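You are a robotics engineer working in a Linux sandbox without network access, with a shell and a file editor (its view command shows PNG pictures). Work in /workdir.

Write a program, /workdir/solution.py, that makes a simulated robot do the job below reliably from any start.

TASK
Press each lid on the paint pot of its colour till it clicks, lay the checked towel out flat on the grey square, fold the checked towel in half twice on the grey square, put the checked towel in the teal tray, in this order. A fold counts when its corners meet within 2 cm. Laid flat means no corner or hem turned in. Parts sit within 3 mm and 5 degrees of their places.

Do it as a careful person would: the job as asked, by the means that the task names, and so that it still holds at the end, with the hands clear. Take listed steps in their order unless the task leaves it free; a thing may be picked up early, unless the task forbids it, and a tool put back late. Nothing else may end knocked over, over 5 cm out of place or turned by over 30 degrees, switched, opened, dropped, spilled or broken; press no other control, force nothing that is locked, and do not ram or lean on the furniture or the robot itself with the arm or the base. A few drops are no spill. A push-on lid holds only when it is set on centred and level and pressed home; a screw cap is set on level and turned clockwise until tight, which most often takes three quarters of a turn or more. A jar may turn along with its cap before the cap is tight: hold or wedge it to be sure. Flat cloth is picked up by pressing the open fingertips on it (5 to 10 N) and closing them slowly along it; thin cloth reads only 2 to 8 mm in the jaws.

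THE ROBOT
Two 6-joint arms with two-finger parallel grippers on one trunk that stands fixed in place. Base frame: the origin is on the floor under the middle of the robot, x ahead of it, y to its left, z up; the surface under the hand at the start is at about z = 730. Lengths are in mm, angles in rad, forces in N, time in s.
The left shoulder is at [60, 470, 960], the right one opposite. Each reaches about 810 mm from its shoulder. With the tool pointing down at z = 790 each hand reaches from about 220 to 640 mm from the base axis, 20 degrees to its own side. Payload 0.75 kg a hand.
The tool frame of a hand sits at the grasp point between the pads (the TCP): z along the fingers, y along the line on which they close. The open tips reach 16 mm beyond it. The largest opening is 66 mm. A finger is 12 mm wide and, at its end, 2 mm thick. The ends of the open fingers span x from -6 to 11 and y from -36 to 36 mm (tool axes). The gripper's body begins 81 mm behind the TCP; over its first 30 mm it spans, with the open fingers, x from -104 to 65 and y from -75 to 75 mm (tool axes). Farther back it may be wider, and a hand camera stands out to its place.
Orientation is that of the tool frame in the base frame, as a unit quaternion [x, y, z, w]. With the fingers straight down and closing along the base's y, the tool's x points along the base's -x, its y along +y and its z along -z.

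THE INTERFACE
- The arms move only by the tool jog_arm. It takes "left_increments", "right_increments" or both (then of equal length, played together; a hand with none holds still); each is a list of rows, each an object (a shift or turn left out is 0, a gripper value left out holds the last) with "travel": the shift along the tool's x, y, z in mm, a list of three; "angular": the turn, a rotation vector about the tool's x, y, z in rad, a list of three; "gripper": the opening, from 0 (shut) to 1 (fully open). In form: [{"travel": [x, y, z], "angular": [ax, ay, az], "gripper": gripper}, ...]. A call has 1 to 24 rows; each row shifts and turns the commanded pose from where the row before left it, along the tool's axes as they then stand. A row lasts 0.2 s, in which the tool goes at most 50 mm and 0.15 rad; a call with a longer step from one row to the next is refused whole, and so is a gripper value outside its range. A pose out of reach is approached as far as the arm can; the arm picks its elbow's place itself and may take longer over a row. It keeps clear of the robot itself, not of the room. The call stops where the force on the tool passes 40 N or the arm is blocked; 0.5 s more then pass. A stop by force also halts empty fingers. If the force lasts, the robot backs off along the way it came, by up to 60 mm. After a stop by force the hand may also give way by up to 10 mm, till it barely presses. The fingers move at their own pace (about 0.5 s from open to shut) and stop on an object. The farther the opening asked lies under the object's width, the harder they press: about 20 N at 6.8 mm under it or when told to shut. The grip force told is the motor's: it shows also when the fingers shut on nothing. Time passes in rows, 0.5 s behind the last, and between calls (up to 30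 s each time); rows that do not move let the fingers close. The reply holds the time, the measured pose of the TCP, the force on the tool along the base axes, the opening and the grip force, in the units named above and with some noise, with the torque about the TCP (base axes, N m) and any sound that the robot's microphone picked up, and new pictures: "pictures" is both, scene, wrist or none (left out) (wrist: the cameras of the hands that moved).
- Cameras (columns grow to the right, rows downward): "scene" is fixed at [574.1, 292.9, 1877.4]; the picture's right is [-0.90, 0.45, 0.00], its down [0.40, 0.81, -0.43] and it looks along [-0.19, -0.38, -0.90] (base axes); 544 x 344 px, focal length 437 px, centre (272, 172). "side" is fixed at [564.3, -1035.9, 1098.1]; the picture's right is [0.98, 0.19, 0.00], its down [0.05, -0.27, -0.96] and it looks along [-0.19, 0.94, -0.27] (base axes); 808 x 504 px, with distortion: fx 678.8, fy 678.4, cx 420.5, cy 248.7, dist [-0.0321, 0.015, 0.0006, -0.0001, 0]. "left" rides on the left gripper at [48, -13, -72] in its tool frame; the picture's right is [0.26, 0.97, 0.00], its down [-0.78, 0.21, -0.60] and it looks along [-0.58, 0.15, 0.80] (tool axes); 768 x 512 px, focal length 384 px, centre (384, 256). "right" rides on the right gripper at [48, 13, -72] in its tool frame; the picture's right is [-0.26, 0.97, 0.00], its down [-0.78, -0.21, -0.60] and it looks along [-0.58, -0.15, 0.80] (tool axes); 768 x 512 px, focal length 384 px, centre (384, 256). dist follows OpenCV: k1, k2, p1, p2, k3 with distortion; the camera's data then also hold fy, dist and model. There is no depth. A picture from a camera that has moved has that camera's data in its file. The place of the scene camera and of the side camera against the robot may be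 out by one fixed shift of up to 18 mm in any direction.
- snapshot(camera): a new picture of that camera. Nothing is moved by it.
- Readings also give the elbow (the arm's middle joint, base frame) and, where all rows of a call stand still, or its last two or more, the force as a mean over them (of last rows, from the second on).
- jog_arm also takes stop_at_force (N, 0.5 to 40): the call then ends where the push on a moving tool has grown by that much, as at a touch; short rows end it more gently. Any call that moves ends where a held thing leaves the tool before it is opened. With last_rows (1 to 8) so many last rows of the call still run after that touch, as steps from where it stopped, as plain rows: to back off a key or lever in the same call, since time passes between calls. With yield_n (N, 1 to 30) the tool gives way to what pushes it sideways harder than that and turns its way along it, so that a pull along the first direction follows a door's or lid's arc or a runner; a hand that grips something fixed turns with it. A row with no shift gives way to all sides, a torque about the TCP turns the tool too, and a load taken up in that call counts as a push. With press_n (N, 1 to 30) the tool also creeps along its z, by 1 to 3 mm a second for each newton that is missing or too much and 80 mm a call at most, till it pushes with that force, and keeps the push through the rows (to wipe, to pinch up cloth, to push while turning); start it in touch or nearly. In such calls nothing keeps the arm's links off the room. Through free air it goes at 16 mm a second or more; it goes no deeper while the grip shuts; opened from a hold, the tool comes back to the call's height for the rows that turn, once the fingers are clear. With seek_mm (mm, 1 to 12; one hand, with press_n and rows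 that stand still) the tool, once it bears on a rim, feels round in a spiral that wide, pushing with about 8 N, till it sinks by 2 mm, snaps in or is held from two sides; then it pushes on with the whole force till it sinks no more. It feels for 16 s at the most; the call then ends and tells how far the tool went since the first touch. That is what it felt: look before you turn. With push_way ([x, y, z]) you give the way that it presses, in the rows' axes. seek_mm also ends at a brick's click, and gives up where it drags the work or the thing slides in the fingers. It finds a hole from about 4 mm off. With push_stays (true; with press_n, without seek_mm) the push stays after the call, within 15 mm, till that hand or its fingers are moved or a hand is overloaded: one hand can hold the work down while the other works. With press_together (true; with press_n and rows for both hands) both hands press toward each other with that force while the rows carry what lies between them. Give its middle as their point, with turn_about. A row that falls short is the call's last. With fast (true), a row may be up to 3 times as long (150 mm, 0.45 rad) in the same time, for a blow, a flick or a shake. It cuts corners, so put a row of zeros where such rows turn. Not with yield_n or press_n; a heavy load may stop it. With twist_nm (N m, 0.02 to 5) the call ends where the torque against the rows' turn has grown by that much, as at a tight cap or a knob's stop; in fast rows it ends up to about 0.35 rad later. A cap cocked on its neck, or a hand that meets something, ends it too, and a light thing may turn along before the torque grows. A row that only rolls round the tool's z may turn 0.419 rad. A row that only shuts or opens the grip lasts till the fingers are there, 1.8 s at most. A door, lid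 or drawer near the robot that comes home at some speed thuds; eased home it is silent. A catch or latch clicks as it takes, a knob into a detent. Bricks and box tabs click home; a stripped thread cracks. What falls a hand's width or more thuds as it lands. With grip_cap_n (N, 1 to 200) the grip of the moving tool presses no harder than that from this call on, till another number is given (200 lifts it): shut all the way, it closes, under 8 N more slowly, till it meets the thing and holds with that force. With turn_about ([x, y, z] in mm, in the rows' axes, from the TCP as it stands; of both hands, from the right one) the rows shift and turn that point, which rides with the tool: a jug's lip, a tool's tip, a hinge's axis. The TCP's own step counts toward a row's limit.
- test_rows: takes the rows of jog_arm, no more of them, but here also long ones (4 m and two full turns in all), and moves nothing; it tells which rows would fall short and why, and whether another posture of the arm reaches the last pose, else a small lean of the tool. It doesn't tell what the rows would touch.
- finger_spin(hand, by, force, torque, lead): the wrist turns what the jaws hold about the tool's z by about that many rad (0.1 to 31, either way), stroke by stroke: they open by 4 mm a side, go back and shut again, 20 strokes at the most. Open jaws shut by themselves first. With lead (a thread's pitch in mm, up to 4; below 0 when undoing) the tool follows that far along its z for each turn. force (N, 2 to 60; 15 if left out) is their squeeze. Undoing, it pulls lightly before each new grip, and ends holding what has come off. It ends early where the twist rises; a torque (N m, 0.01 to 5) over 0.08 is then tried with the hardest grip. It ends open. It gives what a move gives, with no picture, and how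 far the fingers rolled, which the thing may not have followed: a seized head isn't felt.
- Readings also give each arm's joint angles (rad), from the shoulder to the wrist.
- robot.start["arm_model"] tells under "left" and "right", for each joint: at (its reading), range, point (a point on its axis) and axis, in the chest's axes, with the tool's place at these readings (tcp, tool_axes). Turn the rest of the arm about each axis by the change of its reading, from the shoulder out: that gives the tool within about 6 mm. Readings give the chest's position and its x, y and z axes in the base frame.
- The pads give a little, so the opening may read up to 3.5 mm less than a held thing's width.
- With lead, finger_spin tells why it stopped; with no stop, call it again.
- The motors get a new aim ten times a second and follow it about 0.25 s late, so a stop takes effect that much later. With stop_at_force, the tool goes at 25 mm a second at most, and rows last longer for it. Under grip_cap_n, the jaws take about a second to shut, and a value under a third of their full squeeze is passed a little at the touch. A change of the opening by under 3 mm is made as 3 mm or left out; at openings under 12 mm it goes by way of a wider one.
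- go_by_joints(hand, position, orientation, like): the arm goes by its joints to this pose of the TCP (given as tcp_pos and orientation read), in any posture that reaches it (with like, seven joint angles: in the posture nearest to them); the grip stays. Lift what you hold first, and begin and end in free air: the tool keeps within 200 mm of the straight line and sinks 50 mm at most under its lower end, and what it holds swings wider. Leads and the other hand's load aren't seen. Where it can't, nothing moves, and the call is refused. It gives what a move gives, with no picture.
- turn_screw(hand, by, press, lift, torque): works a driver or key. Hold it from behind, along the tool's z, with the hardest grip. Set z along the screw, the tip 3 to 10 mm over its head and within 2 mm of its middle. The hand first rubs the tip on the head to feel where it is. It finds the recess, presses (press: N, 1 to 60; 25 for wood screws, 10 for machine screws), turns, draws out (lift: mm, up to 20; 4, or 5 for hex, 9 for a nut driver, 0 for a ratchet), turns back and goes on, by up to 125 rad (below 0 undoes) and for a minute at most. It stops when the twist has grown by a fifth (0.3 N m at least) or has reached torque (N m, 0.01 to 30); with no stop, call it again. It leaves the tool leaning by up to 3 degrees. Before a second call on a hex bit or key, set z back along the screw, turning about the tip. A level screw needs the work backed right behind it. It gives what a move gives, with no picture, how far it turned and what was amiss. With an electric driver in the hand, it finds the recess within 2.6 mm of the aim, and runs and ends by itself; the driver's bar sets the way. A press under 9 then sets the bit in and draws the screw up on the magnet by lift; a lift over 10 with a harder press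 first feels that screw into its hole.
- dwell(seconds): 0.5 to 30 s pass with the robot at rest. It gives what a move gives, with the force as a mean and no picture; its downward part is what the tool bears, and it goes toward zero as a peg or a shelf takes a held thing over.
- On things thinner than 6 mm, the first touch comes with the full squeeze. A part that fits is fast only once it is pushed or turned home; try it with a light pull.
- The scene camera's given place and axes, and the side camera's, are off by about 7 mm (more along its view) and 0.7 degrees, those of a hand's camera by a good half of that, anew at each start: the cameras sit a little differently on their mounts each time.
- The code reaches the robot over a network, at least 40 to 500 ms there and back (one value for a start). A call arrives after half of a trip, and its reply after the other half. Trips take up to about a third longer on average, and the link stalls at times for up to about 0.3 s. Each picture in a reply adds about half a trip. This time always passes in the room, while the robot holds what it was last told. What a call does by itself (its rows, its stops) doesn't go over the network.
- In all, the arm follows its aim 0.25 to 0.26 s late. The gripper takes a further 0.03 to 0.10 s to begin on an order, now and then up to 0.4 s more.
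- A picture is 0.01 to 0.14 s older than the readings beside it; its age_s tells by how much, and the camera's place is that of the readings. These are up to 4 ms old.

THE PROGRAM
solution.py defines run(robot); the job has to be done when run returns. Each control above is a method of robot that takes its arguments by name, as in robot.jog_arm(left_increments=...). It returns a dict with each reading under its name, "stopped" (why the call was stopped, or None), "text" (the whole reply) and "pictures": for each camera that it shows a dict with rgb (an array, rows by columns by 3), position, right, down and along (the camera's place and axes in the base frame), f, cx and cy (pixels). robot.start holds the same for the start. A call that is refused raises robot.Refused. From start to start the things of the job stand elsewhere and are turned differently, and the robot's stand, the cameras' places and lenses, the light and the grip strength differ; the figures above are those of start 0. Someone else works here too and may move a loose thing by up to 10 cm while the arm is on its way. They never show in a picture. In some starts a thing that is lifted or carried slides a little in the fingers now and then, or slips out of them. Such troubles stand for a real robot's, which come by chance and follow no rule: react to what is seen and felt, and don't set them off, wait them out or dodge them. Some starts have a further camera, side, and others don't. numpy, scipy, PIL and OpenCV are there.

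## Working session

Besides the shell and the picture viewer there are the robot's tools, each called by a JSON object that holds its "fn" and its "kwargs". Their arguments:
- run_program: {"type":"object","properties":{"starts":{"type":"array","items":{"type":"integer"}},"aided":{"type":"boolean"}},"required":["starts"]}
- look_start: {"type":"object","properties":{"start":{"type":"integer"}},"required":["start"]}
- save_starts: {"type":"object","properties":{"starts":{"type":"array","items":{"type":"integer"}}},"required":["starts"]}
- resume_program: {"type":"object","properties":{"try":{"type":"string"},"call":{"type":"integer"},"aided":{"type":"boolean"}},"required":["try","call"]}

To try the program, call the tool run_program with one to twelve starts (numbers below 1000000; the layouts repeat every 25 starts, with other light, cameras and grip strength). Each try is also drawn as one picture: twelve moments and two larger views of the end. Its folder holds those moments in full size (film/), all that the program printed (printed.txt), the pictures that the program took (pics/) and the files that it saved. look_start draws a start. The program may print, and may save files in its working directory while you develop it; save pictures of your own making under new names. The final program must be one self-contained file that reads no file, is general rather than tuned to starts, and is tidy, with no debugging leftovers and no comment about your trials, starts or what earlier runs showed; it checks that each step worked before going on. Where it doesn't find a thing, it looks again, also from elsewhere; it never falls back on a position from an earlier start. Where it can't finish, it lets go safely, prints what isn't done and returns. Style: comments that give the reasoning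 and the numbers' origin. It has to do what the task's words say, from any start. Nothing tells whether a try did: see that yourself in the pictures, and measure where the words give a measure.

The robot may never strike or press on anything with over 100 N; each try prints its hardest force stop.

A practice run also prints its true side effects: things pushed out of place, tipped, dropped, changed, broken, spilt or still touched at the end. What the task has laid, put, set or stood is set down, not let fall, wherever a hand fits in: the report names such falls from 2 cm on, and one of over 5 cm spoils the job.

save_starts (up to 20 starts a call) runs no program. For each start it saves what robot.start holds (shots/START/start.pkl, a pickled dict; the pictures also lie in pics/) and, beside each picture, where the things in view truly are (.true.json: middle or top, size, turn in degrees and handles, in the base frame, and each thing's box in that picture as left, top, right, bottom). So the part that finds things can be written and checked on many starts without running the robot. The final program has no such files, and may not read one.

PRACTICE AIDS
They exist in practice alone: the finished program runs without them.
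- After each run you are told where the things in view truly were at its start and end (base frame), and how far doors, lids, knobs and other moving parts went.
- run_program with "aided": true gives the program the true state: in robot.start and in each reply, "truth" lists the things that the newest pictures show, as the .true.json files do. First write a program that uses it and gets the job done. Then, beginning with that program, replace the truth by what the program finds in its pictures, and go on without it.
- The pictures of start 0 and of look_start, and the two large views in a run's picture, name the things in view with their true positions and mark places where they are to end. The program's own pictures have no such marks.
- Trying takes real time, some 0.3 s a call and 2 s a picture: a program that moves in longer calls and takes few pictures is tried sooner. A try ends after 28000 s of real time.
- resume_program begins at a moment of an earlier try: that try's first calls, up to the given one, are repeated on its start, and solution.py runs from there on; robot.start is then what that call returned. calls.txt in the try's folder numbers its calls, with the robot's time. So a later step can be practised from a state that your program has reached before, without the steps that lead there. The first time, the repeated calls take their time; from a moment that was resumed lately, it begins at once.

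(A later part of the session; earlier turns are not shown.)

```bash
cd /workdir && cat src/f_clothsee.py src/f_clothsee2.py
```

```text
# ---------------------------------------------------------------- seeing the towel

TOWEL = vec(275.0, 395.0)
CLOTH_Z = TABLE + 2  # the top of one layer
CELL = 1.5  # of the towel's map


def stripes_in(rgb, white):
    """The towel's red checks: more red than green, but as much blue as green, unlike wood or paint."""
    red, green, blue = np.moveaxis(np.log((rgb + 2) / white), -1, 0)
    return (red - green > 0.1) & (abs(green - blue) < 0.3 * (red - green) + 0.06) & (red > -1.5)


def disc(radius):
    size = 2 * int(round(radius / CELL)) + 1
    return cv2.getStructuringElement(cv2.MORPH_ELLIPSE, (size, size))


def morph(mask, operation, radius):
    return cv2.morphologyEx(mask.astype(np.uint8), operation, disc(radius)) > 0


class Tip(namedtuple("Tip", "point inward angle")):
    """A convex corner of the outline, which may well be just a fold."""

    @property
    def error(self):
        """A rank below that of any corner that the stripes prove; the squarer, the better."""
        return 8 + abs(self.angle - 80) / 15


class Outline:
    """The towel's outline on the counter: what is cloth in all the views that show it."""

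    def __init__(self, views, corner, tray):
        self.low, high = corner + (-70, -470), corner + SQUARE + (15, 15)
        self.cells = View.cells(self.low, high, CELL, CLOTH_Z)
        place = self.cells[..., :2] - corner
        self.dark = np.all((place > 5) & (place < SQUARE - 5), 2) | (tray.outside(self.cells) < -10)  # the ground
        self.seen, self.stripes, bare = (np.zeros(self.dark.shape, bool) for _ in range(3))
        self.redness = np.zeros(self.dark.shape)
        for view in views:
            view.classes = view.classes or self.classify(view)
            cloth, stripes, seen, redness = view.classes
            self.redness = np.where(self.seen, self.redness, redness)
            self.seen |= seen
            self.stripes |= stripes
            bare |= seen & ~cloth
        labels, count = ndimage.label(morph(self.seen & ~bare, cv2.MORPH_OPEN, 3))
        red = np.bincount(labels[self.stripes], minlength=count + 2)[1:]
        self.found = red.max() * CELL ** 2 > 300
        self.mask = ndimage.binary_fill_holes(labels == 1 + red.argmax()) & self.found
        self.area = self.mask.sum() * CELL ** 2
        self.points = self.cells[self.mask][:, :2]
        self.edge = self.trace_edge() if self.found else np.zeros((0, 2))

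    def classify(self, view):
        """Which cells a view shows as cloth, as stripe, and at all.

        The towel's white is warmer than the square's grey by 0.2 in log(red / blue), in shadow too,
        and than the tray by more. From the white counter it hardly differs: there the stripes must tell.
        """
        rgb = view.sample(cv2.GaussianBlur(view.rgb.astype(np.float32), (0, 0), 0.7), self.cells) + 2
        rays = self.cells - view.position
        seen = (view.sample(view.free, self.cells) > 0.99) & (-rays[..., 2] > 0.5 * np.linalg.norm(rays, axis=2))
        stripes = morph(stripes_in(rgb, view.white) & seen, cv2.MORPH_OPEN, 1.5)
        checks = morph(stripes, cv2.MORPH_CLOSE, 24)
        between = checks & ~morph(stripes, cv2.MORPH_DILATE, 3) & seen
        if between.sum() < 30:
            return stripes, stripes, seen, 0.0
        warmth, level = np.log(rgb[..., 0] / rgb[..., 2]), rgb[..., 0]
        warm = (warmth > np.median(warmth[between]) - 0.1) & (level > 0.3 * np.median(level[between]))
        near = morph(checks, cv2.MORPH_DILATE, 45)
        redness = np.log(rgb[..., 0] / rgb[..., 1])
        redness = (redness - np.median(redness[between])) * (stripes_in(rgb, view.white) | self.dark)
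        return np.where(self.dark, warm & near, morph(checks, cv2.MORPH_DILATE, 5)) & seen, stripes, seen, redness

    def trace_edge(self):
        """The outline as points 1 mm apart, anticlockwise."""
        contours, _ = cv2.findContours(self.mask.astype(np.uint8), cv2.RETR_EXTERNAL, cv2.CHAIN_APPROX_NONE)
        edge = self.low + CELL * max(contours, key=len)[:, 0, ::-1]
        edge = ndimage.gaussian_filter1d(edge, 1.5, axis=0, mode="wrap")
        length = np.r_[0, np.cumsum(np.linalg.norm(np.diff(edge, axis=0), axis=1))]
        edge = np.column_stack([np.interp(np.arange(0, length[-1]), length, edge[:, k]) for k in (0, 1)])
        return edge if cv2.contourArea(edge.astype(np.float32), True) > 0 else edge[::-1]

    def value(self, image, points):
        index = np.round((np.asarray(points)[..., :2] - self.low) / CELL).astype(int)
        index = np.clip(index, 0, np.array(image.shape) - 1)
        return image[index[..., 0], index[..., 1]]

    def covers(self, points):
        return self.value(self.mask, points)

    @cached_property
    def checks(self):
        return Checks(self)

    def beyond(self, ignore):
        """A point just past the longest stretch where the towel runs out of the views, or None.

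        Stretches near the points to ignore are left out.
        """
        unseen = morph(~self.seen, cv2.MORPH_OPEN, 3)
        border = self.mask & morph(unseen, cv2.MORPH_DILATE, 7)
        for point in ignore:
            border &= np.linalg.norm(self.cells[..., :2] - point[:2], axis=2) > 150
        labels, count = ndimage.label(border)
        if not count:
            return None
        longest = labels == 1 + np.bincount(labels.ravel())[1:].argmax()
        return self.cells[morph(longest, cv2.MORPH_DILATE, 90) & unseen][:, :2].mean(0)

    def tips(self, span=35):
        """The outline's convex corners, where they are in full view."""
        if len(self.edge) < 4 * span:
            return []
        back, ahead = (np.roll(self.edge, k, 0) - self.edge for k in (span, -span))
        first = np.degrees(np.arctan2(ahead[:, 1], ahead[:, 0]))
        angle = (np.degrees(np.arctan2(back[:, 1], back[:, 0])) - first) % 360
        sharpest = (angle == ndimage.minimum_filter1d(angle, span, mode="wrap")) & (angle < 140)
        clear = morph(self.seen, cv2.MORPH_ERODE, 6)
        return [Tip(self.edge[k], heading(first[k] + angle[k] / 2), angle[k])
                for k in np.flatnonzero(sharpest) if self.value(clear, self.edge[k])]

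    def handles(self):
        """The true corners, and the tips that are not among them."""
        corners = self.checks.corners
        return corners + [tip for tip in self.tips() if all(norm(tip.point - corner.point) > 25 for corner in corners)]

    def quadrangle(self):
        """Four lines fitted to the outline: their corners, and how far the outline strays from corners and lines.

        The corners run anticlockwise and begin with a long side.
        """
        corners = cv2.boxPoints(cv2.minAreaRect(self.edge.astype(np.float32))).astype(float)
        if cv2.contourArea(corners.astype(np.float32), True) < 0:
            corners = corners[::-1]
        if norm(corners[1] - corners[0]) < norm(corners[2] - corners[1]):
            corners = np.roll(corners, 1, 0)
        sides = np.roll(corners, -1, 0) - corners
        nearest = np.argmin([(self.edge - c) @ across(unit(side)) for c, side in zip(corners, sides)], 0)
        normals, offsets, wave = [], [], 0.0
        for k, (corner, side) in enumerate(zip(corners, sides)):
            share = (self.edge - corner) @ side / (side @ side)
            points = self.edge[(nearest == k) & (abs(share - 0.5) < 0.5 - 25 / norm(side))]
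            if len(points) < 10:
                return corners, np.inf, np.inf
            line = cv2.fitLine(points.astype(np.float32), cv2.DIST_L1, 0, 0.01, 0.01).ravel()
            normals.append(across(line[:2]))
            offsets.append(normals[-1] @ line[2:])
            wave = max(wave, abs(points @ normals[-1] - offsets[-1]).max())
        corners = np.array([np.linalg.lstsq([normals[k - 1], normals[k]], [offsets[k - 1], offsets[k]])[0] for k in range(4)])
        return corners, max(np.linalg.norm(self.edge - corner, axis=1).min() for corner in corners), wave
# ---------------------------------------------------------------- reading the towel's checks

PITCH = 39.5
# How far the stripes run on past their last crossing, at the one end or the other. At the short hems this
# differs from the long ones: so the stripes tell a corner from a fold, and a corner's two hems apart.
AT_SHORT_HEM, AT_LONG_HEM = vec(7.2, 34), vec(14.7, 24.5)


class Corner(namedtuple("Corner", "point along side hem error")):
    """A true corner of the towel, with the directions of its long and its short hem.

    hem holds a point for each stripe as far as the long hem lies open; error is by how much the margins are off.
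    """

    @property
    def inward(self):
        return unit(self.along + self.side)


class Checks:
    """The crossings of the stripes in a map of the towel, and what they tell of its top layer."""

    def __init__(self, outline):
        self.outline = outline
        # log(red / green) is 0 for the white, 0.16 for a stripe and 0.9 for a crossing, in sun and shadow alike.
        redness = ndimage.gaussian_filter(outline.redness * morph(outline.mask, cv2.MORPH_DILATE, 4), 0.7)
        self.stripes = redness > 0.08
        labels, count = ndimage.label(redness > 0.45)
        large = 1 + np.flatnonzero(np.bincount(labels.ravel(), minlength=count + 1)[1:] * CELL ** 2 > 20)
        self.points = outline.low + CELL * np.reshape(ndimage.center_of_mass(redness, labels, large), (-1, 2))
        self.links = [[other for other in self.points if self.linked(point, other)] for point in self.points]

    def linked(self, first, second):
        """Whether a stripe, straight or a little bowed, joins two crossings."""
        step, share = second - first, np.linspace(0.15, 0.85, 15)[:, None]
        return 22 < norm(step) < 48 and any(
            self.outline.value(self.stripes, first + share * (step + bow * (1 - share) * across(step))).all()
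            for bow in (0, -0.3, 0.3))

    def nearest(self, point):
        return np.linalg.norm(self.points - point, axis=1).argmin()

    def row(self, point, way):
        """The crossings from point on along one stripe."""
        row = [point]
        while len(row) < 10:
            ahead = [other for other in self.links[self.nearest(row[-1])] if unit(other - row[-1]) @ way > 0.93]
            if not ahead:
                break
            way = unit(ahead[0] - row[-1])
            row.append(ahead[0])
        return np.array(row)

    def margin(self, point, way):
        """How far the stripe runs on from a crossing; very far if its end is hidden."""
        path = point + np.outer(np.arange(0, 46, 0.5), way)
        band = self.outline.value(self.stripes, path[:, None] + np.outer((-2, 0, 2), across(way))).any(1)
        end = np.r_[band, False].argmin() / 2
        return end if self.outline.value(self.outline.seen, point + (end + 4) * way) else 99.0

    def hem(self, point, along, side):
        """The ends of the stripes along a long hem, as far as these go on ending alike."""
        row = self.row(point, along)
        ways = [-side] + [across(unit(step)) * np.sign(along @ across(side)) for step in np.diff(row, axis=0)]
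        margins = np.array([self.margin(*pair) for pair in zip(row, ways)])
        count = 1 + np.flatnonzero(abs(margins - margins[0]) < 7).max()
        return (row + margins[0] * np.array(ways))[:count]

    @cached_property
    def corners(self):
        """The true corners that lie open on the counter, the surest first."""
        found = []
        for point, links in zip(self.points, self.links):
            for first, second in permutations(links, 2):
                along, side = unit(first - point), unit(second - point)
                if abs(along @ side) > 0.35:
                    continue
                short, long = (vec(self.margin(point, -way), self.margin(other, -way))
                               for way, other in ((along, second), (side, first)))
                error = sum(abs(margins[:, None] - true).mean(0).min()
                            for margins, true in ((short, AT_SHORT_HEM), (long, AT_LONG_HEM)))
                tip = point - short.mean() * along - long.mean() * side
                outside = [tip + length * a - 12 * b for a, b in permutations((along, side)) for length in (0, 15, 30)]
                if error < 7 and not self.outline.covers(outside).any():
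                    found.append(Corner(tip, along, side, self.hem(point, along, side), error))
        found.sort(key=lambda corner: corner.error - 9 * (len(corner.hem) > 7))  # a short hem has only 7 stripes
        return [corner for k, corner in enumerate(found)
                if all(norm(corner.point - other.point) > 25 for other in found[:k])]

    def on_top(self, corner):
        """Whether a corner's long hem is seen to run on over other cloth."""
        return self.outline.covers(corner.hem - 14 * corner.side).any()

    def whole_hems(self):
        """The long hems that lie open from corner to corner, each as its right and its left end."""
        hems = []
        for corner in self.corners:
            if len(corner.hem) >= 9:
                way = unit(corner.hem[-1] - corner.hem[-3])
                end = corner.hem[-1] + way * (TOWEL[1] - norm(corner.hem[0] - corner.point) - PITCH * (len(corner.hem) - 1))
                ends = [other for other in self.corners + [tip for tip in self.outline.tips() if tip.angle > 55]
                        if norm(other.point - end) < 22]
                if ends and all(norm(corner.point - other.point) > 25 for hem in hems for other in hem):
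                    hems.append(sorted((corner, ends[0]), key=lambda tip: tip.point[1]))
        return hems

    def diagonals(self):
        """If all four corners show: the shorter and the longer diagonal, each as its right and its left end."""
        ends = self.corners + [end for hem in self.whole_hems() for end in hem if not isinstance(end, Corner)]
        if len(ends) != 4:
            return []
        middle = np.mean([end.point for end in ends], 0)
        ends.sort(key=lambda end: bearing(end.point - middle))
        return sorted((sorted(ends[k::2], key=lambda end: end.point[1]) for k in (0, 1)),
                      key=lambda pair: norm(pair[1].point - pair[0].point))

    def phase(self, middle, side):
        """How far the flat towel's middle stripe lies to that side of its long middle line, which passes middle."""
        votes = 0.0
        for point in self.points[abs((self.points - middle) @ side) < PITCH / 2]:
            ahead, behind = (self.margin(self.row(point, way)[-1], way) for way in (side, -side))
            votes += (behind - ahead) * (max(ahead, behind) < 32)
        return np.sign(votes) * np.ptp(AT_LONG_HEM) / 2

    def off_middle(self, point, side, phase):
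        """How far the flat towel at point is to that side of its middle line, if that is within half a pitch."""
        aside, along = np.array([side, across(side)]) @ (self.points - point).T
        offs = wrap(phase - aside, PITCH)[(abs(along) < 45) & (abs(aside) < 100)]
        return np.median(offs) if len(offs) else 0.0
```

```bash
cd /workdir && cat src/a_head.py src/b_arm.py
```

```text
"""Lids onto the paint pots; towel laid flat, folded twice and put in the tray.

Lengths are in mm and angles in degrees unless a name says otherwise. A hand's
pose is the point between its fingertips and the tool's axes, both as they
truly are: each arm is first calibrated on the grid of the grey square.
"""
from collections import namedtuple
from functools import cached_property
from itertools import permutations, product

import cv2
import numpy as np
from scipy import ndimage
from scipy.optimize import least_squares
from scipy.spatial.transform import Rotation

TABLE = 730.0
UP = np.array([0.0, 0.0, 1.0])
TIP = 16.0  # the fingertips lie this far beyond the TCP
OPEN = 66.0  # the widest opening

# Sizes of the things, measured in the pictures.
SQUARE = np.array([500.0, 560.0])  # the grey square, along x and y
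GRID = 50.0  # the pitch of its grid ...
GRID_START = np.array([35.0, 40.0])  # ... and its first lines, from the near right corner


class Unfinished(Exception):
    """A step cannot be completed."""


# ---------------------------------------------------------------- geometry

def vec(*values):
    return np.array(values, float)


def at(xy, z):
    return vec(xy[0], xy[1], z)


def norm(v):
    return float(np.linalg.norm(v))


def unit(v):
    return np.asarray(v, float) / max(norm(v), 1e-9)


def across(v):
    """The plane vector v turned a quarter turn to the left."""
    return vec(-v[1], v[0])


def bearing(v):
    return float(np.degrees(np.arctan2(v[1], v[0])))


def heading(angle):
    return vec(np.cos(np.radians(angle)), np.sin(np.radians(angle)))


def wrap(value, period=360.0):
    return (value + period / 2) % period - period / 2


def turn(rotvec):
    return Rotation.from_rotvec(rotvec).as_matrix()


def rotvec(matrix):
    return Rotation.from_matrix(matrix).as_rotvec()


def tool(yaw, lean=0.0, towards=None):
    """Tool axes with the hand camera facing yaw and the tips swung out by lean.

    The tips swing towards yaw unless told otherwise, which keeps both at one height.
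    """
    axis = -across(heading(yaw if towards is None else towards))
    return (turn(at(axis, 0) * np.radians(lean)) @ turn(UP * np.radians(yaw))
            @ np.diag([-1.0, 1.0, -1.0]))


def tilt_and_yaw(axes):
    """Tool axes split into a turn about a level axis (x and y, rad) and the yaw of the upright hand."""
    axis = np.cross(-UP, axes[:, 2])
    tilt = unit(axis) * np.arctan2(norm(axis), -axes[2, 2])
    return tilt[:2], bearing(-(turn(-tilt) @ axes)[:2, 0])


def white_of(pixels):
    """The colour of white under this light: the mean of the brighter, nearly grey pixels."""
    pixels = pixels.reshape(-1, 3)
    level = pixels.mean(1)
    greyish = (np.ptp(pixels, axis=1) < 0.22 * level) & (pixels.max(1) < 252)
    if greyish.sum() < 50:
        return np.full(3, 200.0)
    pixels, level = pixels[greyish], level[greyish]
    return pixels[level >= np.percentile(level, 70)].mean(0)


class View:
    """A picture with its camera's pose."""

    def __init__(self, picture):
        self.rgb = np.asarray(picture["rgb"])
        self.f = float(picture["f"])
        self.centre = vec(picture["cx"], picture["cy"]) - 0.5  # pixel middles are whole numbers here
        self.position = np.array(picture["position"], float)
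        self.axes = np.column_stack([picture["right"], picture["down"], picture["along"]]).astype(float)
        self.free = np.ones(self.rgb.shape[:2], bool)  # pixels that the robot does not hide
        self.white = white_of(self.rgb[::4, ::4].astype(np.float32))
        self.classes = None  # what it shows of the towel, once worked out

    def project(self, points):
        local = (np.asarray(points, float) - self.position) @ self.axes
        return local[..., :2] / np.maximum(local[..., 2:], 1e-3) * self.f + self.centre

    def hide(self, hulls):
        """Mark what lies behind the convex hulls of these sets of points as not seen."""
        hidden = np.zeros(self.free.shape, np.uint8)
        for hull in hulls:
            local = (hull - self.position) @ self.axes
            edges = np.concatenate([local + (other - local) * t for other in local for t in np.linspace(0, 1, 9)])
            edges = edges[edges[:, 2] > 4]  # the part in front of the lens
            if len(edges):
                outline = edges[:, :2] / edges[:, 2:] * self.f + self.centre
                cv2.fillConvexPoly(hidden, cv2.convexHull(outline.astype(np.int32)), 1)
        self.free &= hidden == 0

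    def rays(self, pixels):
        plane = (np.asarray(pixels, float) - self.centre) / self.f
        return np.concatenate([plane, np.ones_like(plane[..., :1])], -1) @ self.axes.T

    def on_plane(self, pixels, z):
        rays = self.rays(pixels)
        return self.position[:2] + rays[..., :2] * (z - self.position[2]) / np.minimum(rays[..., 2:], -1e-3)

    def pixels(self):
        rows, cols = np.indices(self.rgb.shape[:2])
        return np.dstack([cols, rows])

    @staticmethod
    def cells(low, high, cell, z):
        """Points of the plane z between two corners, indexed [x, y]."""
        x, y = np.meshgrid(np.arange(low[0], high[0], cell), np.arange(low[1], high[1], cell), indexing="ij")
        return np.dstack([x, y, np.full_like(x, z)])

    def sample(self, image, points):
        """An image of this view's size at the pixels of points; 0 outside."""
        uv = np.clip(self.project(points), -9, 9999).astype(np.float32)
        return cv2.remap(np.asarray(image, np.float32), uv if uv.ndim == 3 else uv[None], None, cv2.INTER_LINEAR)

    def from_above(self, low, high, cell=1.0, z=TABLE):
        """The plane z between two corners, and which of its cells are seen."""
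        points = self.cells(low, high, cell, z)
        return self.sample(self.rgb, points), self.sample(self.free, points) > 0.99

# ---------------------------------------------------------------- the arms

JOINTS = [0, 1, 3, 4, 5, 6]  # the third of the seven readings belongs to no joint
# How far off the calibration's unknowns are likely to be: six joint zeros, the
# hand camera's turn and shift on its mount, and the shift of the whole arm.
SPREAD = np.r_[np.radians([1.5, 0.5, 0.6, 3, 2.5, 3]), np.radians([0.4] * 3), [4.0] * 3, 15, 15, 1.5]
# How far each joint trails its command, measured by stepping it to and fro.
FRICTION = np.radians([0.1, 0.3, 0.38, 0.15, 0.18, 0.1])
# From shoulder to wrist the links are 606 mm long. Short of 580 the elbow keeps
# enough bend to be steered, and short of 550 enough for fine work.
STRETCH, EASY_STRETCH = 580.0, 550.0
ROLL = 160.0  # the hand turns half a turn either way from the arm's bearing; this leaves a margin


class Arm:
    """One arm's kinematics, and the errors that lie between its readings and the truth."""

    def __init__(self, name, start):
        model = start["arm_model"][name]
        chest = np.array(start["chest position"], float)
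        self.name = name
        self.axis = np.array([unit(model["axis"][j]) for j in JOINTS])
        self.point = np.array([model["point"][j] for j in JOINTS]) + chest
        self.zero = np.array([model["at"][j] for j in JOINTS])
        self.range = np.array([model["range"][j] for j in JOINTS])
        self.tcp = np.array(model["tcp"]) + chest
        self.axes = Rotation.from_matrix(model["tool_axes"]).as_matrix()
        self.shoulder = self.point[1]
        self.error = np.zeros(len(SPREAD))
        self.sightings = []
        self.lead = np.zeros(6)  # by how much each joint's command is ahead of the joint
        self.update(start)

    def update(self, reply):
        self.read_tcp = np.array(reply[self.name + "_tcp_pos"], float)
        self.read_axes = Rotation.from_quat(reply[self.name + "_orientation"]).as_matrix()
        self.joints = np.array(reply[self.name + "_joint angles"], float)[JOINTS]
        self.elbow = np.array(reply[self.name + "_elbow"], float)
        self.width = reply[self.name + "_gripper_width"]
        self.squeeze = reply[self.name + "_grip_force"]
        self.force = np.array(reply[self.name + "_ft_force"], float)

    def forward(self, joints):
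        """The TCP, the tool's axes and the Jacobian at these joint angles."""
        spin, shift, axes, points = np.eye(3), np.zeros(3), [], []
        steps = turn(self.axis * (joints - self.zero)[:, None])
        for axis, point, step in zip(self.axis, self.point, steps):
            axes.append(spin @ axis)
            points.append(spin @ point + shift)
            shift = shift + spin @ (point - step @ point)
            spin = spin @ step
        tcp = spin @ self.tcp + shift
        return tcp, spin @ self.axes, np.vstack([np.cross(axes, tcp - np.array(points)).T, np.transpose(axes)])

    def inverse(self, tcp, axes):
        """Joint angles for a pose, elbow up, or None where it is out of reach."""
        way = tcp - 200 * axes[:, 2] - self.shoulder  # the wrist lies 200 mm behind the TCP
        waist = np.arctan2(way[1], way[0])
        roll = np.radians(wrap(bearing(axes[:2, 1]) - 90 - np.degrees(waist)))
        joints = vec(waist * self.axis[0, 2], 0.4, 1.7, 0, 1.0, roll * -self.axis[0, 2])
        weight = np.repeat([1.0, 200.0], 3)
        for _ in range(40):
            here, here_axes, jacobian = self.forward(joints)
            miss = np.r_[tcp - here, rotvec(axes @ here_axes.T)] * weight
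            if norm(miss) < 0.02:
                inside = np.all((joints > self.range[:, 0]) & (joints < self.range[:, 1]))
                return joints if inside else None
            jacobian = jacobian * weight[:, None]
            step = np.linalg.solve(jacobian.T @ jacobian + 4 * np.eye(6), jacobian.T @ miss)
            joints = joints + step * min(1.0, 0.4 / np.abs(step).max())
        return None

    def correction(self, joints, error=None):
        """The turn and shift that take a read pose to the true one at these joint angles."""
        error = self.error if error is None else error
        tcp, axes, _ = self.forward(joints)
        true_tcp, true_axes, _ = self.forward(joints + error[:6])
        spin = true_axes @ axes.T
        return spin, true_tcp + error[12:] - spin @ tcp

    def pose(self):
        spin, shift = self.correction(self.joints)
        axes = spin @ self.read_axes
        return spin @ self.read_tcp + shift + TIP * axes[:, 2], axes

    @property
    def tip(self):
        return self.pose()[0]

    def as_read(self, tip, axes):
        """What TCP and axes will read when the hand truly has this pose."""
        tcp = tip - TIP * axes[:, 2]
        joints = self.inverse(tcp - self.error[12:], axes)
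        spin, shift = self.correction(self.joints if joints is None else joints - self.error[:6])
        return spin.T @ (tcp - shift), spin.T @ axes

    def with_lead(self, poses):
        """The commands for a run of read poses: each joint is led by its friction, the way it is to go."""
        commands, last = [], None
        for tcp, axes in poses:
            joints = self.inverse(tcp, axes)
            if joints is not None:
                # The shoulder's friction grows with its load, and so with the reach.
                friction = FRICTION + np.eye(6)[1] * np.radians(0.0017) * norm((tcp - self.shoulder)[:2])
                if last is not None:
                    # A very small turn takes up only part of the lead, so that it cannot overshoot by much.
                    self.lead = np.clip(self.lead + 4 * (joints - last), -friction, friction)
                last = joints
            twist = self.forward(self.joints if last is None else last)[2] @ self.lead
            commands.append((tcp + twist[:3], turn(twist[3:]) @ axes))
        return commands

    def stretch(self, tip, axes):
        return norm(tip - (200 + TIP) * axes[:, 2] - self.shoulder)

    def lean_for(self, tip, stretch=STRETCH):
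        """The least lean with which the arm reaches tip."""
        needed = [self.stretch(tip, tool(self.bearing(tip), lean)) for lean in range(71)]
        return next((lean for lean, s in enumerate(needed) if s < stretch), int(np.argmin(needed)))

    def eased(self, tcp, axes, stretch):
        """The pose leaned about the fingertips until it needs no more than this stretch: a straight elbow locks."""
        tip = tcp + TIP * axes[:, 2]
        outward = turn(at(-across(heading(self.bearing(tip))), 0) * np.radians(0.25))
        while stretch < self.stretch(tip, axes) > self.stretch(tip, outward @ axes):
            axes = outward @ axes
        return tip - TIP * axes[:, 2], axes

    def distance(self, points):
        return np.linalg.norm(points[..., :2] - self.shoulder[:2], axis=-1)

    def bearing(self, point):
        return bearing(np.asarray(point)[:2] - self.shoulder[:2])

    def reaching(self, tip, yaw=None):
        """A pose at tip, as upright as the reach allows and as near to yaw as the wrist's stops do."""
        towards = self.bearing(tip)
        roll = 0.0 if yaw is None else np.clip(wrap(yaw - towards), -ROLL, ROLL)
        return tip, tool(towards + roll, self.lean_for(tip), towards)

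    def ends(self, start, end):
        """Two poses as position, tilt and yaw (rad), the yaw going the long way if the wrist's stop is in the short."""
        (tilt, yaw), (end_tilt, end_yaw) = tilt_and_yaw(start[1]), tilt_and_yaw(end[1])
        change, swing = wrap(end_yaw - yaw), self.bearing(end[0]) - self.bearing(start[0])
        if abs(change - swing) > 15:
            change = wrap(end_yaw - self.bearing(end[0])) - wrap(yaw - self.bearing(start[0])) + swing
        return np.r_[start[0], tilt, np.radians(yaw)], np.r_[end[0], end_tilt, np.radians(yaw + change)]

    def camera(self, reading, error=None):
        """The hand camera's true position and axes, from the readings that came with a picture."""
        error = self.error if error is None else error
        joints, hand_axes, position, axes = reading
        spin, shift = self.correction(joints, error)
        return (spin @ (position + hand_axes @ error[9:12]) + shift,
                spin @ turn(hand_axes @ error[6:9]) @ axes)

    def hulls(self):
        """Sets of points whose convex hulls cover the fingers, the hand and the forearm."""
        tip, axes = self.pose()
        fingers = [[(x, side * (self.width / 2 + y), z - TIP) for z, xs, ys in FINGER for x in xs for y in ys]
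                   for side in (-1, 1)]
        ball = 55 * np.vstack([np.eye(3), -np.eye(3)])
        forearm = np.vstack([tip - (200 + TIP) * axes[:, 2] + ball, self.elbow + ball])
        return [tip + np.array(points) @ axes.T for points in fingers + [HULL]] + [forearm]

    def view(self, picture, other):
        """A hand camera's picture with its true pose, and its fingers and the other arm masked out."""
        view = View(picture)
        view.reading = (self.joints, self.read_axes, view.position, view.axes)
        view.position, view.axes = self.camera(view.reading)
        view.tip, view.hand_axes = self.pose()
        view.hide(self.hulls()[:2] + other.hulls())
        return view

    def calibrate(self, reading=None, position=None, axes=None):
        """Refit the errors, with one more sighting of where the camera truly was."""
        if reading is not None:
            self.sightings.append((reading, position, axes))

        def misses(scaled):
            out = [scaled]
            for reading, position, axes in self.sightings:
                model_position, model_axes = self.camera(reading, scaled * SPREAD)
                # The grid gives the camera to about 0.5 mm and 0.1 degrees.
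                out += [(model_position - position) / 0.5, np.degrees(rotvec(model_axes @ axes.T)) / 0.1]
            return np.concatenate(out)

        self.error = least_squares(misses, self.error / SPREAD, loss="soft_l1", f_scale=3.0).x * SPREAD


# The fingers widen from the tips to their roots: tool z, then the spans in x and y.
FINGER = [(17.5, (-7.5, 9), (-1.5, 4)), (-45, (-34, 36), (-1.5, 24)), (-80, (-34, 36), (-1.5, 40))]

# The hand's outermost points in tool axes, from the fingertips: the box on its
# bracket, the finger rail, the camera and the wrist.
HULL = np.array([(x, side * y, z) for side in (-1, 1) for xs, y, zs in (
    ((-110, -65), 25, (-100, -151)), ((-22, 22), 75, (-97, -127)), ((65,), 30, (-78, -104)),
    ((-35, 35), 35, (-160, -230))) for x in xs for z in zs])
# The room: the wall and its sill in x from the square's corner; the robot's own bench.
WALL, SILL, SILL_Z = 515.0, 462.0, 900.0
BENCH_X, BENCH_Z = 178.0, 832.0
OVER_ALL = 850.0  # fingertips at this height clear everything on the counter


class Rig:
    """Both arms, moved by their true poses."""

    def __init__(self, robot):
        self.robot = robot
        self.left, self.right = Arm("left", robot.start), Arm("right", robot.start)
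        self.corner = None  # the grey square's near right corner
        self.scene_corner = None  # the same, as the scene camera has it
        self.snaps = 0  # how many have been heard

    def jog(self, rows, **options):
        """Play rows, given for each arm, in calls of at most 24."""
        count = max(len(r) for r in rows.values())
        for first in range(0, count, 24):
            reply = self.robot.jog_arm(
                **{arm.name + "_increments": r[first:first + 24] for arm, r in rows.items()}, **options)
            self.left.update(reply)
            self.right.update(reply)
            self.snaps += any(line.startswith("heard") and ("snap" in line or "click" in line)
                              for line in reply["text"].splitlines())
            trace(self, rows, reply, options)
            if reply["stopped"]:
                for arm in rows:  # a stop sets the command to where the hand is
                    arm.lead = np.zeros(6)
                break
        return reply

    def move(self, paths, step=45.0, width=None, rest=0, **options):
        """Take each arm through its poses, starting from where it is read to be.

        The arms pass their n-th poses together; step is the most that a row of 0.2 s goes.
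        """
        paths = {arm: path if isinstance(path, list) else [path] for arm, path in paths.items()}
        legs = [dict(zip(paths, goals)) for goals in zip(*paths.values())]
        poses = {arm: [(arm.read_tcp, arm.read_axes)] for arm in paths}
        for leg in legs:
            self.extend(poses, {arm: arm.as_read(*goal) for arm, goal in leg.items()}, step, 0.13, STRETCH + 12)
        if len(legs) > 1 and any(arm.inverse(*pose) is None for arm in poses for pose in poses[arm]):
            # Rows are relative, so one that falls short would shift all later legs: start each afresh.
            for leg in legs:
                reply = self.move(leg, step, width, rest * (leg is legs[-1]), **options)
                if reply["stopped"]:
                    break
            return reply
        led = {arm: arm.with_lead(poses[arm]) for arm in paths}
        commands = {arm: led[arm][:1] for arm in paths}
        for goals in list(zip(*led.values()))[1:]:
            self.extend(commands, dict(zip(led, goals)), 49.9, 0.145, np.inf)  # the limits of a row
        rows = {arm: [{"travel": (axes.T @ (next_tcp - tcp)).tolist(), "angular": rotvec(axes.T @ next_axes).tolist()}
                      for (tcp, axes), (next_tcp, next_axes) in zip(path, path[1:])] + [{} for _ in range(rest)]
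                for arm, path in commands.items()}
        if width is not None:
            for arm_rows in rows.values():
                arm_rows[0]["gripper"] = width / OPEN
        return self.jog(rows, **options)

    @staticmethod
    def extend(paths, goals, step, radians, stretch):
        """Continue each arm's list of poses to its goal, all in the same number of even steps."""
        ends = {arm: arm.ends(path[-1], goals[arm]) for arm, path in paths.items()}
        count = int(max(np.ceil(max(norm((end - start)[:3]) / step, norm((end - start)[3:]) / radians, 0.5))
                        for start, end in ends.values()))
        while True:
            more = {arm: [arm.eased(x[:3], turn(at(x[3:5], 0)) @ tool(np.degrees(x[5])), stretch)
                          for x in np.linspace(start, end, count + 1)] for arm, (start, end) in ends.items()}
            if count > 200 or all(norm(rotvec(a[1].T @ b[1])) <= radians
                                  for path in more.values() for a, b in zip(path, path[1:])):
                break
            count += 1
        for arm, path in more.items():
            paths[arm] += path[1:]

    def settle(self, poses, within=2.0, degrees=1.0, tries=5, **options):
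        """Joint friction leaves a hand some mm short: ask for the rest until it is there."""
        for attempt in range(tries + 1):
            off = {}
            for arm, (tip, axes) in poses.items():
                here, here_axes = arm.pose()
                if norm(tip - here) > within or np.degrees(norm(rotvec(axes @ here_axes.T))) > degrees:
                    off[arm] = (tip, axes)
            if not off or attempt == tries:
                return not off
            self.move(off, step=20.0, **options)

    def room(self, arm, tip, axes):
        """By how many mm a pose is clear of the furniture and of the arm's own limits."""
        tcp = tip - TIP * axes[:, 2]
        joints = arm.inverse(tcp, axes)
        if joints is None:
            return -100.0
        x, _, z = (tip + HULL @ axes.T).T
        ahead = self.corner[0] + np.where(z > SILL_Z - 20, SILL, WALL) - x
        behind = np.maximum(x - BENCH_X, z - BENCH_Z) + 8  # the robot keeps off its bench by itself
        stops = np.minimum(joints - arm.range[:, 0], arm.range[:, 1] - joints)
        return min(ahead.min(), behind.min(), z.min() - 755,  # the tray's rim
                   600 - arm.stretch(tip, axes),
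                   2 * np.degrees(stops.min()), np.degrees(abs(joints[4])))  # a straight wrist cannot be steered

    def best_axes(self, arm, tip, options):
        """Of (cost, axes) options the cheapest that has room at tip and on the last 45 mm before it."""
        best, least = None, np.inf
        for cost, axes in sorted(options, key=lambda option: option[0]):
            if cost < least:
                room = min(self.room(arm, tip - back * axes[:, 2], axes) for back in (0, 45))
                cost += 6 * max(0.0, 14 - room) + 30 * max(0.0, 5 - room)
                cost += max(0.0, arm.stretch(tip, axes) - EASY_STRETCH)
                if cost < least:
                    best, least = axes, cost
        return best

    def level(self, arm, tip, yaw):
        """The most upright pose at tip with both fingertips at one height."""
        return tip, self.best_axes(arm, tip, [(abs(lean), tool(yaw, lean)) for lean in range(-45, 46, 3)])

    def press(self, arm, rows, force, **options):
        """Play rows while pushing straight down."""
        return self.jog({arm: rows}, press_n=force, push_way=(arm.pose()[1].T @ -UP).tolist(), **options)

    def travel(self, arm, tip, axes, height=OVER_ALL, **options):
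        """Go to a pose over the top of things, turning the hand only well away from sill and bench."""
        def stage(point):
            return vec(np.clip(point[0], 270, self.corner[0] + 300), point[1], max(point[2], height))

        here, here_axes = arm.pose()
        path = [(here - np.clip(height - here[2], 0, 45) * here_axes[:, 2], here_axes), (stage(here), here_axes),
                (stage(tip), axes), (tip, axes)]
        path = [pose for pose, before in zip(path, [(here, here_axes)] + path)
                if norm(pose[0] - before[0]) > 1 or pose[1] is not before[1]]
        return self.move({arm: path}, **options)

    def grip(self, arms, *widths, **options):
        return self.jog({arm: [{"gripper": w / OPEN} for w in widths] for arm in arms}, **options)

    def look(self, arm):
        """A picture from a hand at rest."""
        reply = self.jog({arm: [{}]}, pictures="wrist")
        return arm.view(reply["pictures"][arm.name], self.right if arm is self.left else self.left)

    def overview(self):
        """A picture from the scene camera, shifted to agree with the arms and with these masked out."""
        view = View(self.robot.snapshot(camera="scene")["pictures"]["scene"])
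        if self.scene_corner is not None:
            view.position += at(self.corner - self.scene_corner, 0)
            view.hide(self.left.hulls() + self.right.hulls())
        return view
```

```bash
cd /workdir && ls; for f in $(ls -d */0[5-7]*_start* 2>/dev/null); do grep -H "TOWEL step2\|TOWEL step3\|TOWEL hooked\|TOWEL released\|TOWEL pinched3" $f/log.txt 2>/dev/null | cut -c1-190; done | tail -70
```

```text
dev
earsheet.py
ed.py
foldsheet.py
geo.py
hemsheet.py
last.sh
lg.sh
lib.py
mk.py
mont.py
outl.py
pics
runs
seq.py
shots
solution.py
src
src_old1
src_old2
src_old3
src_old4
start0
summ.sh
tmp
truth.py
runs/054_start3/log.txt:#14 TOWEL hooked [[215, 20, 3], [214, 19, 4], [210, 20, 15], [212, 38, 20]] 0.27 755.0 edges [ 1.7 11.7 18.8 24.9]
runs/054_start3/log.txt:#31 TOWEL pinched3 [[216, 24, 16], [209, 24, 17], [208, 26, 29], [218, 35, 35]] 0.25 765.0 edges [ 7.1 12.2 14.7 22. ]
runs/055_start3/log.txt:#24 TOWEL pinched3 [[212, 34, 7], [210, 35, 13], [207, 34, 23], [216, 45, 30]] 0.25 760.0 edges [ 6.4 10.5 15.8 25.8]
runs/056_start3/log.txt:#25 TOWEL pinched3 [[204, 16, 5], [200, 14, 10], [205, 33, 39], [199, 40, 45]] 0.24 775.0 edges [ 6.7 35.  11.  46.9]
runs/057_start3/log.txt:#24 TOWEL pinched3 [[85, 122, 3], [86, 124, 4], [91, 118, 9], [87, 101, 11]] 0.23 775.0 edges [ 2.4  9.3 17.6 22.6]
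runs/058_start3/log.txt:#23 TOWEL pinched3 [[274, 178, 3], [275, 177, 4], [269, 172, 10], [252, 176, 12]] 0.23 775.0 edges [ 1.7  9.8 17.6 23.9]
runs/059_start3/log.txt:#11 TOWEL pinched3 [[233, 26, 1], [234, 26, 2], [230, 25, 11], [234, 43, 10]] 0.2 775.0 edges [ 1.4  9.9 18.5 19.3]
runs/060_start3/log.txt:#9 TOWEL pinched3 [[82, 123, 3], [84, 125, 4], [90, 118, 10], [86, 100, 11]] 0.24 778.0 edges [ 3.  11.  18.5 24.7]
runs/061_start3/log.txt:#9 TOWEL pinched3 [[83, 125, 3], [85, 126, 4], [91, 118, 10], [87, 100, 11]] 0.24 778.0 edges [ 2.4 11.7 18.5 26.6]
runs/062_start3/log.txt:#9 TOWEL pinched3 [[82, 122, 3], [84, 123, 4], [91, 117, 11], [87, 100, 12]] 0.24 779.0 edges [ 2.4 11.6 17.5 24.3]
runs/063_start3/log.txt:#16 TOWEL pinched3 [[210, -21, 23], [211, -24, 31], [196, -24, 62], [205, -15, 51]] 0.23 792.0 edges [ 8.6 34.4 16.8 29.1]
runs/064_start3/log.txt:#16 TOWEL pinched3 [[178, -58, 17], [183, -59, 20], [171, -70, 33], [172, -57, 40]] 0.23 785.0 edges [ 5.9 20.8 14.8 23.8]
runs/065_start3/log.txt:#16 TOWEL pinched3 [[177, -26, 20], [176, -28, 24], [177, -30, 38], [182, -12, 59]] 0.24 789.0 edges [ 4.6 14.2 28.1 41.7]
runs/066_start3/log.txt:#19 TOWEL hooked [[216, 14, 1], [214, 13, 2], [192, 1, 6], [192, 38, 11]] 0.26 769.0 edges [ 2.4 25.4 37.3 35.4]
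runs/066_start3/log.txt:#44 TOWEL pinched3 [[221, -15, 15], [213, 10, 21], [202, 9, 19], [186, 12, 19]] 0.26 770.0 edges [27.9 11.2 16.3 45. ]
runs/066_start3/log.txt:#52 TOWEL released [[275, -108, 1], [451, -249, 5], [442, -252, 9], [430, -226, 16]] 0.31 788.0 edges [225.6  10.3  29.5 195.4]
runs/067_start3/log.txt:#19 TOWEL hooked [[215, 14, 3], [214, 13, 4], [198, 7, 13], [200, 42, 31]] 0.27 771.0 edges [ 1.7 19.3 39.4 42.3]
runs/067_start3/log.txt:#44 TOWEL pinched3 [[209, 16, 31], [209, 15, 26], [175, -8, 22], [193, 18, 35]] 0.23 773.0 edges [ 5.1 41.8 35.  16.6]
runs/067_start3/log.txt:#52 TOWEL released [[440, -255, 14], [440, -257, 15], [442, -201, 30], [427, -231, 26]] 0.24 793.0 edges [ 2.2 58.  33.8 29.8]
runs/068_start3/log.txt:#19 TOWEL hooked [[216, 14, 1], [214, 13, 2], [203, 5, 14], [197, 21, 11]] 0.26 774.0 edges [ 2.4 18.1 17.3 22.6]
runs/068_start3/log.txt:#44 TOWEL pinched3 [[210, -6, 11], [211, 6, 33], [207, 10, 32], [205, 12, 48]] 0.25 778.0 edges [25.6  5.7 16.2 41.9]
runs/068_start3/log.txt:#52 TOWEL released [[452, -249, 10], [449, -246, 14], [442, -243, 19], [439, -238, 37]] 0.26 770.0 edges [ 5.8  9.1 18.9 31.9]
runs/074_start0/log.txt:#345 TOWEL step3 [[98, 28, 1], [348, 57, 1], [349, 421, 1], [96, 423, 8]] 0.9 758.0 edges [252.7 364.  254.1 395.1]
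runs/074_start1/log.txt:#409 TOWEL step3 [[277, 485, 11], [89, 309, 14], [268, 2, 14], [76, 175, 12]] 0.58 744.0 edges [257.5 355.4 258.5 369.5]
runs/074_start12/log.txt:#398 TOWEL step3 [[211, 423, 5], [129, 304, 1], [202, -39, 1], [117, 143, 5]] 0.42 764.0 edges [144.6 350.7 200.9 295.4]
runs/074_start17/log.txt:#419 TOWEL step3 [[126, 8, 1], [222, -19, 13], [75, 307, 1], [251, 351, 22]] 0.52 756.0 edges [100.4 357.8 182.6 365.7]
runs/074_start19/log.txt:#390 TOWEL step3 [[242, 410, 1], [7, 365, 23], [39, 20, 9], [245, 20, 3]] 0.79 764.0 edges [240.3 346.8 206.1 390. ]
runs/074_start2/log.txt:#435 TOWEL step3 [[61, 288, 1], [136, 187, 1], [112, 434, 2], [90, 559, 5]] 0.44 776.0 edges [125.8 248.2 127.  272.6]
runs/074_start23/log.txt:#397 TOWEL step3 [[187, 412, 4], [81, 268, 1], [180, -68, 7], [65, 119, 1]] 0.51 755.0 edges [178.8 350.3 219.6 317.4]
runs/074_start24/log.txt:#360 TOWEL hooked [[172, 51, 3], [170, 52, 1], [154, 68, 10], [179, 64, 5]] 0.25 760.0 edges [ 3.  24.4 25.8 14.9]
runs/074_start24/log.txt:#367 TOWEL step2 [[170, 54, 3], [168, 55, 1], [151, 71, 9], [177, 67, 5]] 0.26 759.0 edges [ 3.  24.7 26.6 14.9]
runs/074_start24/log.txt:#379 TOWEL pinched3 [[168, 100, 29], [158, 101, 15], [152, 102, 49], [175, 101, 50]] 0.23 780.0 edges [17.2 34.5 23.  22.2]
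runs/074_start24/log.txt:#387 TOWEL released [[409, -185, 22], [392, -166, 5], [388, -172, 38], [411, -172, 32]] 0.25 770.0 edges [30.6 33.8 23.8 16.5]
runs/074_start24/log.txt:#394 TOWEL step3 [[410, -193, 12], [392, -163, 5], [392, -176, 15], [415, -173, 15]] 0.26 761.0 edges [35.7 16.4 23.2 20.8]
runs/074_start24/log.txt:#399 TOWEL step3 [[410, -193, 12], [392, -163, 5], [392, -176, 15], [415, -173, 15]] 0.26 761.0 edges [35.7 16.4 23.2 20.8]
runs/074_start7/log.txt:#424 TOWEL step3 [[117, 357, 14], [214, 408, 9], [13, 165, 1], [247, 29, 1]] 0.52 757.0 edges [109.7 315.5 270.7 353.1]
runs/074_start8/log.txt:#360 TOWEL step3 [[31, 181, 1], [76, 153, 6], [56, 527, 1], [86, 546, 5]] 0.44 776.0 edges [ 53.2 374.6  35.7 369.1]
runs/075_start100/log.txt:#423 TOWEL step3 [[70, -2, 2], [298, 40, 1], [272, 431, 4], [51, 383, 13]] 0.85 756.0 edges [231.8 391.9 226.3 385.6]
runs/075_start102/log.txt:#443 TOWEL step3 [[229, 24, 8], [12, 44, 13], [7, 427, 4], [231, 417, 2]] 0.84 761.0 edges [218.  383.1 224.2 393.1]
runs/075_start103/log.txt:#176 TOWEL hooked [[183, 14, 3], [153, 12, 5], [184, 25, 3], [191, 54, 9]] 0.27 766.0 edges [30.1 33.7 30.4 41.2]
runs/075_start103/log.txt:#183 TOWEL step2 [[188, 18, 3], [158, 16, 5], [189, 29, 3], [196, 58, 11]] 0.28 763.0 edges [30.1 33.7 30.9 41.6]
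runs/075_start103/log.txt:#201 TOWEL pinched3 [[184, -14, 3], [153, -16, 5], [184, -3, 3], [194, 25, 12]] 0.27 760.0 edges [31.1 33.7 31.1 41.3]
runs/075_start103/log.txt:#205 TOWEL step3 [[184, -14, 3], [153, -16, 5], [184, -3, 3], [194, 25, 12]] 0.27 760.0 edges [31.1 33.7 31.1 41.3]
runs/075_start103/log.txt:#447 TOWEL step3 [[276, 400, 2], [15, 376, 14], [28, -12, 4], [296, 17, 6]] 0.98 744.0 edges [262.4 388.3 269.6 383.5]
runs/075_start105/log.txt:#333 TOWEL hooked [[166, 102, 6], [141, 211, 27], [169, 24, 1], [176, 31, 8]] 0.29 765.0 edges [113.8 190.9  12.1  71.7]
runs/075_start105/log.txt:#340 TOWEL step2 [[182, 77, 10], [141, 214, 27], [177, 29, 1], [185, 36, 6]] 0.29 764.0 edges [144.  190.3  11.7  41.3]
runs/075_start105/log.txt:#365 TOWEL step3 [[80, 459, 4], [127, 507, 9], [111, 480, 1], [118, 409, 9]] 0.17 796.0 edges [67.4 32.4 71.8 63. ]
runs/075_start107/log.txt:#230 TOWEL step3 [[-132, 536, -711], [-175, 351, -723], [-69, 667, -729], [141, 495, -725]] 0.48 52.0 edges [190.3 333.4 271.5 276.4]
runs/075_start108/log.txt:#382 TOWEL hooked [[155, -4, 8], [156, 20, 4], [139, 10, 1], [161, 17, 1]] 0.26 776.0 edges [24.4 19.9 23.1 22.9]
runs/075_start108/log.txt:#389 TOWEL step2 [[162, 0, 8], [164, 23, 4], [146, 13, 1], [168, 21, 1]] 0.26 772.0 edges [23.4 20.8 23.4 22.9]
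runs/075_start108/log.txt:#416 TOWEL step3 [[41, 285, 3], [114, 392, 29], [40, 481, 4], [101, 257, 1]] 0.24 799.0 edges [132.1 118.4 232.2  66.2]
runs/075_start112/log.txt:#422 TOWEL step3 [[85, 511, 4], [70, 412, 1], [-1, 191, 10], [36, 145, 1]] 0.36 771.0 edges [100.2 232.3  59.7 369.3]
runs/075_start114/log.txt:#17 TOWEL step3 [[43, -35, 1], [4, -93, 4], [195, -249, 5], [78, -131, 19]] 0.2 815.0 edges [ 70.  246.6 166.8 103.8]
runs/075_start117/log.txt:#404 TOWEL step3 [[263, 391, 7], [-8, 392, 1], [-16, 14, 13], [200, 118, 9]] 0.82 756.0 edges [272.1 378.3 240.7 280.2]
runs/075_start119/log.txt:#475 TOWEL hooked [[175, 58, 5], [170, 64, 6], [165, 56, 1], [173, 59, 3]] 0.25 757.0 edges [ 7.9 10.7  8.8  3. ]
runs/075_start119/log.txt:#482 TOWEL step2 [[181, 62, 4], [175, 68, 6], [170, 60, 1], [179, 63, 3]] 0.27 755.0 edges [ 8.7 10.7  9.7  2.4]
runs/075_start119/log.txt:#500 TOWEL pinched3 [[171, 37, 29], [166, 51, 51], [159, 47, 14], [168, 43, 17]] 0.23 781.0 edges [26.6 37.9 10.3 13.7]
runs/075_start119/log.txt:#508 TOWEL released [[409, -188, 9], [405, -186, 22], [393, -182, 5], [403, -187, 5]] 0.25 766.0 edges [13.7 21.2 11.2  7.3]
runs/075_start119/log.txt:#515 TOWEL step3 [[413, -182, 5], [406, -180, 8], [390, -190, 5], [404, -186, 5]] 0.25 764.0 edges [ 7.9 19.1 14.6  9.8]
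runs/075_start119/log.txt:#520 TOWEL step3 [[413, -182, 5], [406, -180, 8], [390, -190, 5], [404, -186, 5]] 0.25 764.0 edges [ 7.9 19.1 14.6  9.8]
runs/075_start123/log.txt:#467 TOWEL step3 [[111, 175, 7], [-23, 16, 15], [-36, 383, 5], [133, 419, 9]] 0.41 762.0 edges [208.1 367.4 172.8 245. ]
runs/075_start124/log.txt:#368 TOWEL step3 [[-6, 199, 14], [16, 261, 1], [92, 447, 1], [107, 545, 13]] 0.39 790.0 edges [ 67.1 200.9  99.9 364. ]
runs/077_start103/log.txt:#89 TOWEL step3 [[106, -6, 7], [100, 0, 9], [178, 385, 14], [175, 379, 8]] 0.5 756.0 edges [  9.4 391.9   9.  391.1]
runs/078_start103/log.txt:#62 TOWEL hooked [[172, 18, 2], [175, 24, 1], [175, 25, 9], [172, 41, 19]] 0.25 751.0 edges [ 6.8  8.1 19.1 28.6]
runs/078_start103/log.txt:#69 TOWEL step2 [[179, 19, 2], [181, 26, 1], [181, 27, 8], [180, 42, 14]] 0.25 751.0 edges [ 7.3  7.1 16.2 26. ]
runs/078_start103/log.txt:#96 TOWEL step3 [[169, -44, 8], [175, -42, 7], [174, -41, 9], [170, -33, 16]] 0.26 751.0 edges [ 6.4  2.4 11.4 13.6]
runs/078_start103/log.txt:#116 TOWEL pinched3 [[164, -34, 14], [169, -34, 22], [172, -28, 36], [166, -31, 38]] 0.24 772.0 edges [ 9.4 15.5  7.  24.3]
runs/078_start103/log.txt:#124 TOWEL released [[449, -236, 9], [444, -256, 7], [448, -255, 16], [446, -245, 27]] 0.26 763.0 edges [20.7  9.9 15.  20.3]
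runs/078_start103/log.txt:#134 TOWEL step3 [[449, -236, 5], [447, -258, 5], [450, -256, 7], [449, -244, 15]] 0.26 759.0 edges [22.1  4.1 14.5 12.8]
runs/078_start103/log.txt:#139 TOWEL step3 [[449, -236, 5], [447, -258, 5], [450, -256, 7], [449, -244, 15]] 0.26 759.0 edges [22.1  4.1 14.5 12.8]
```

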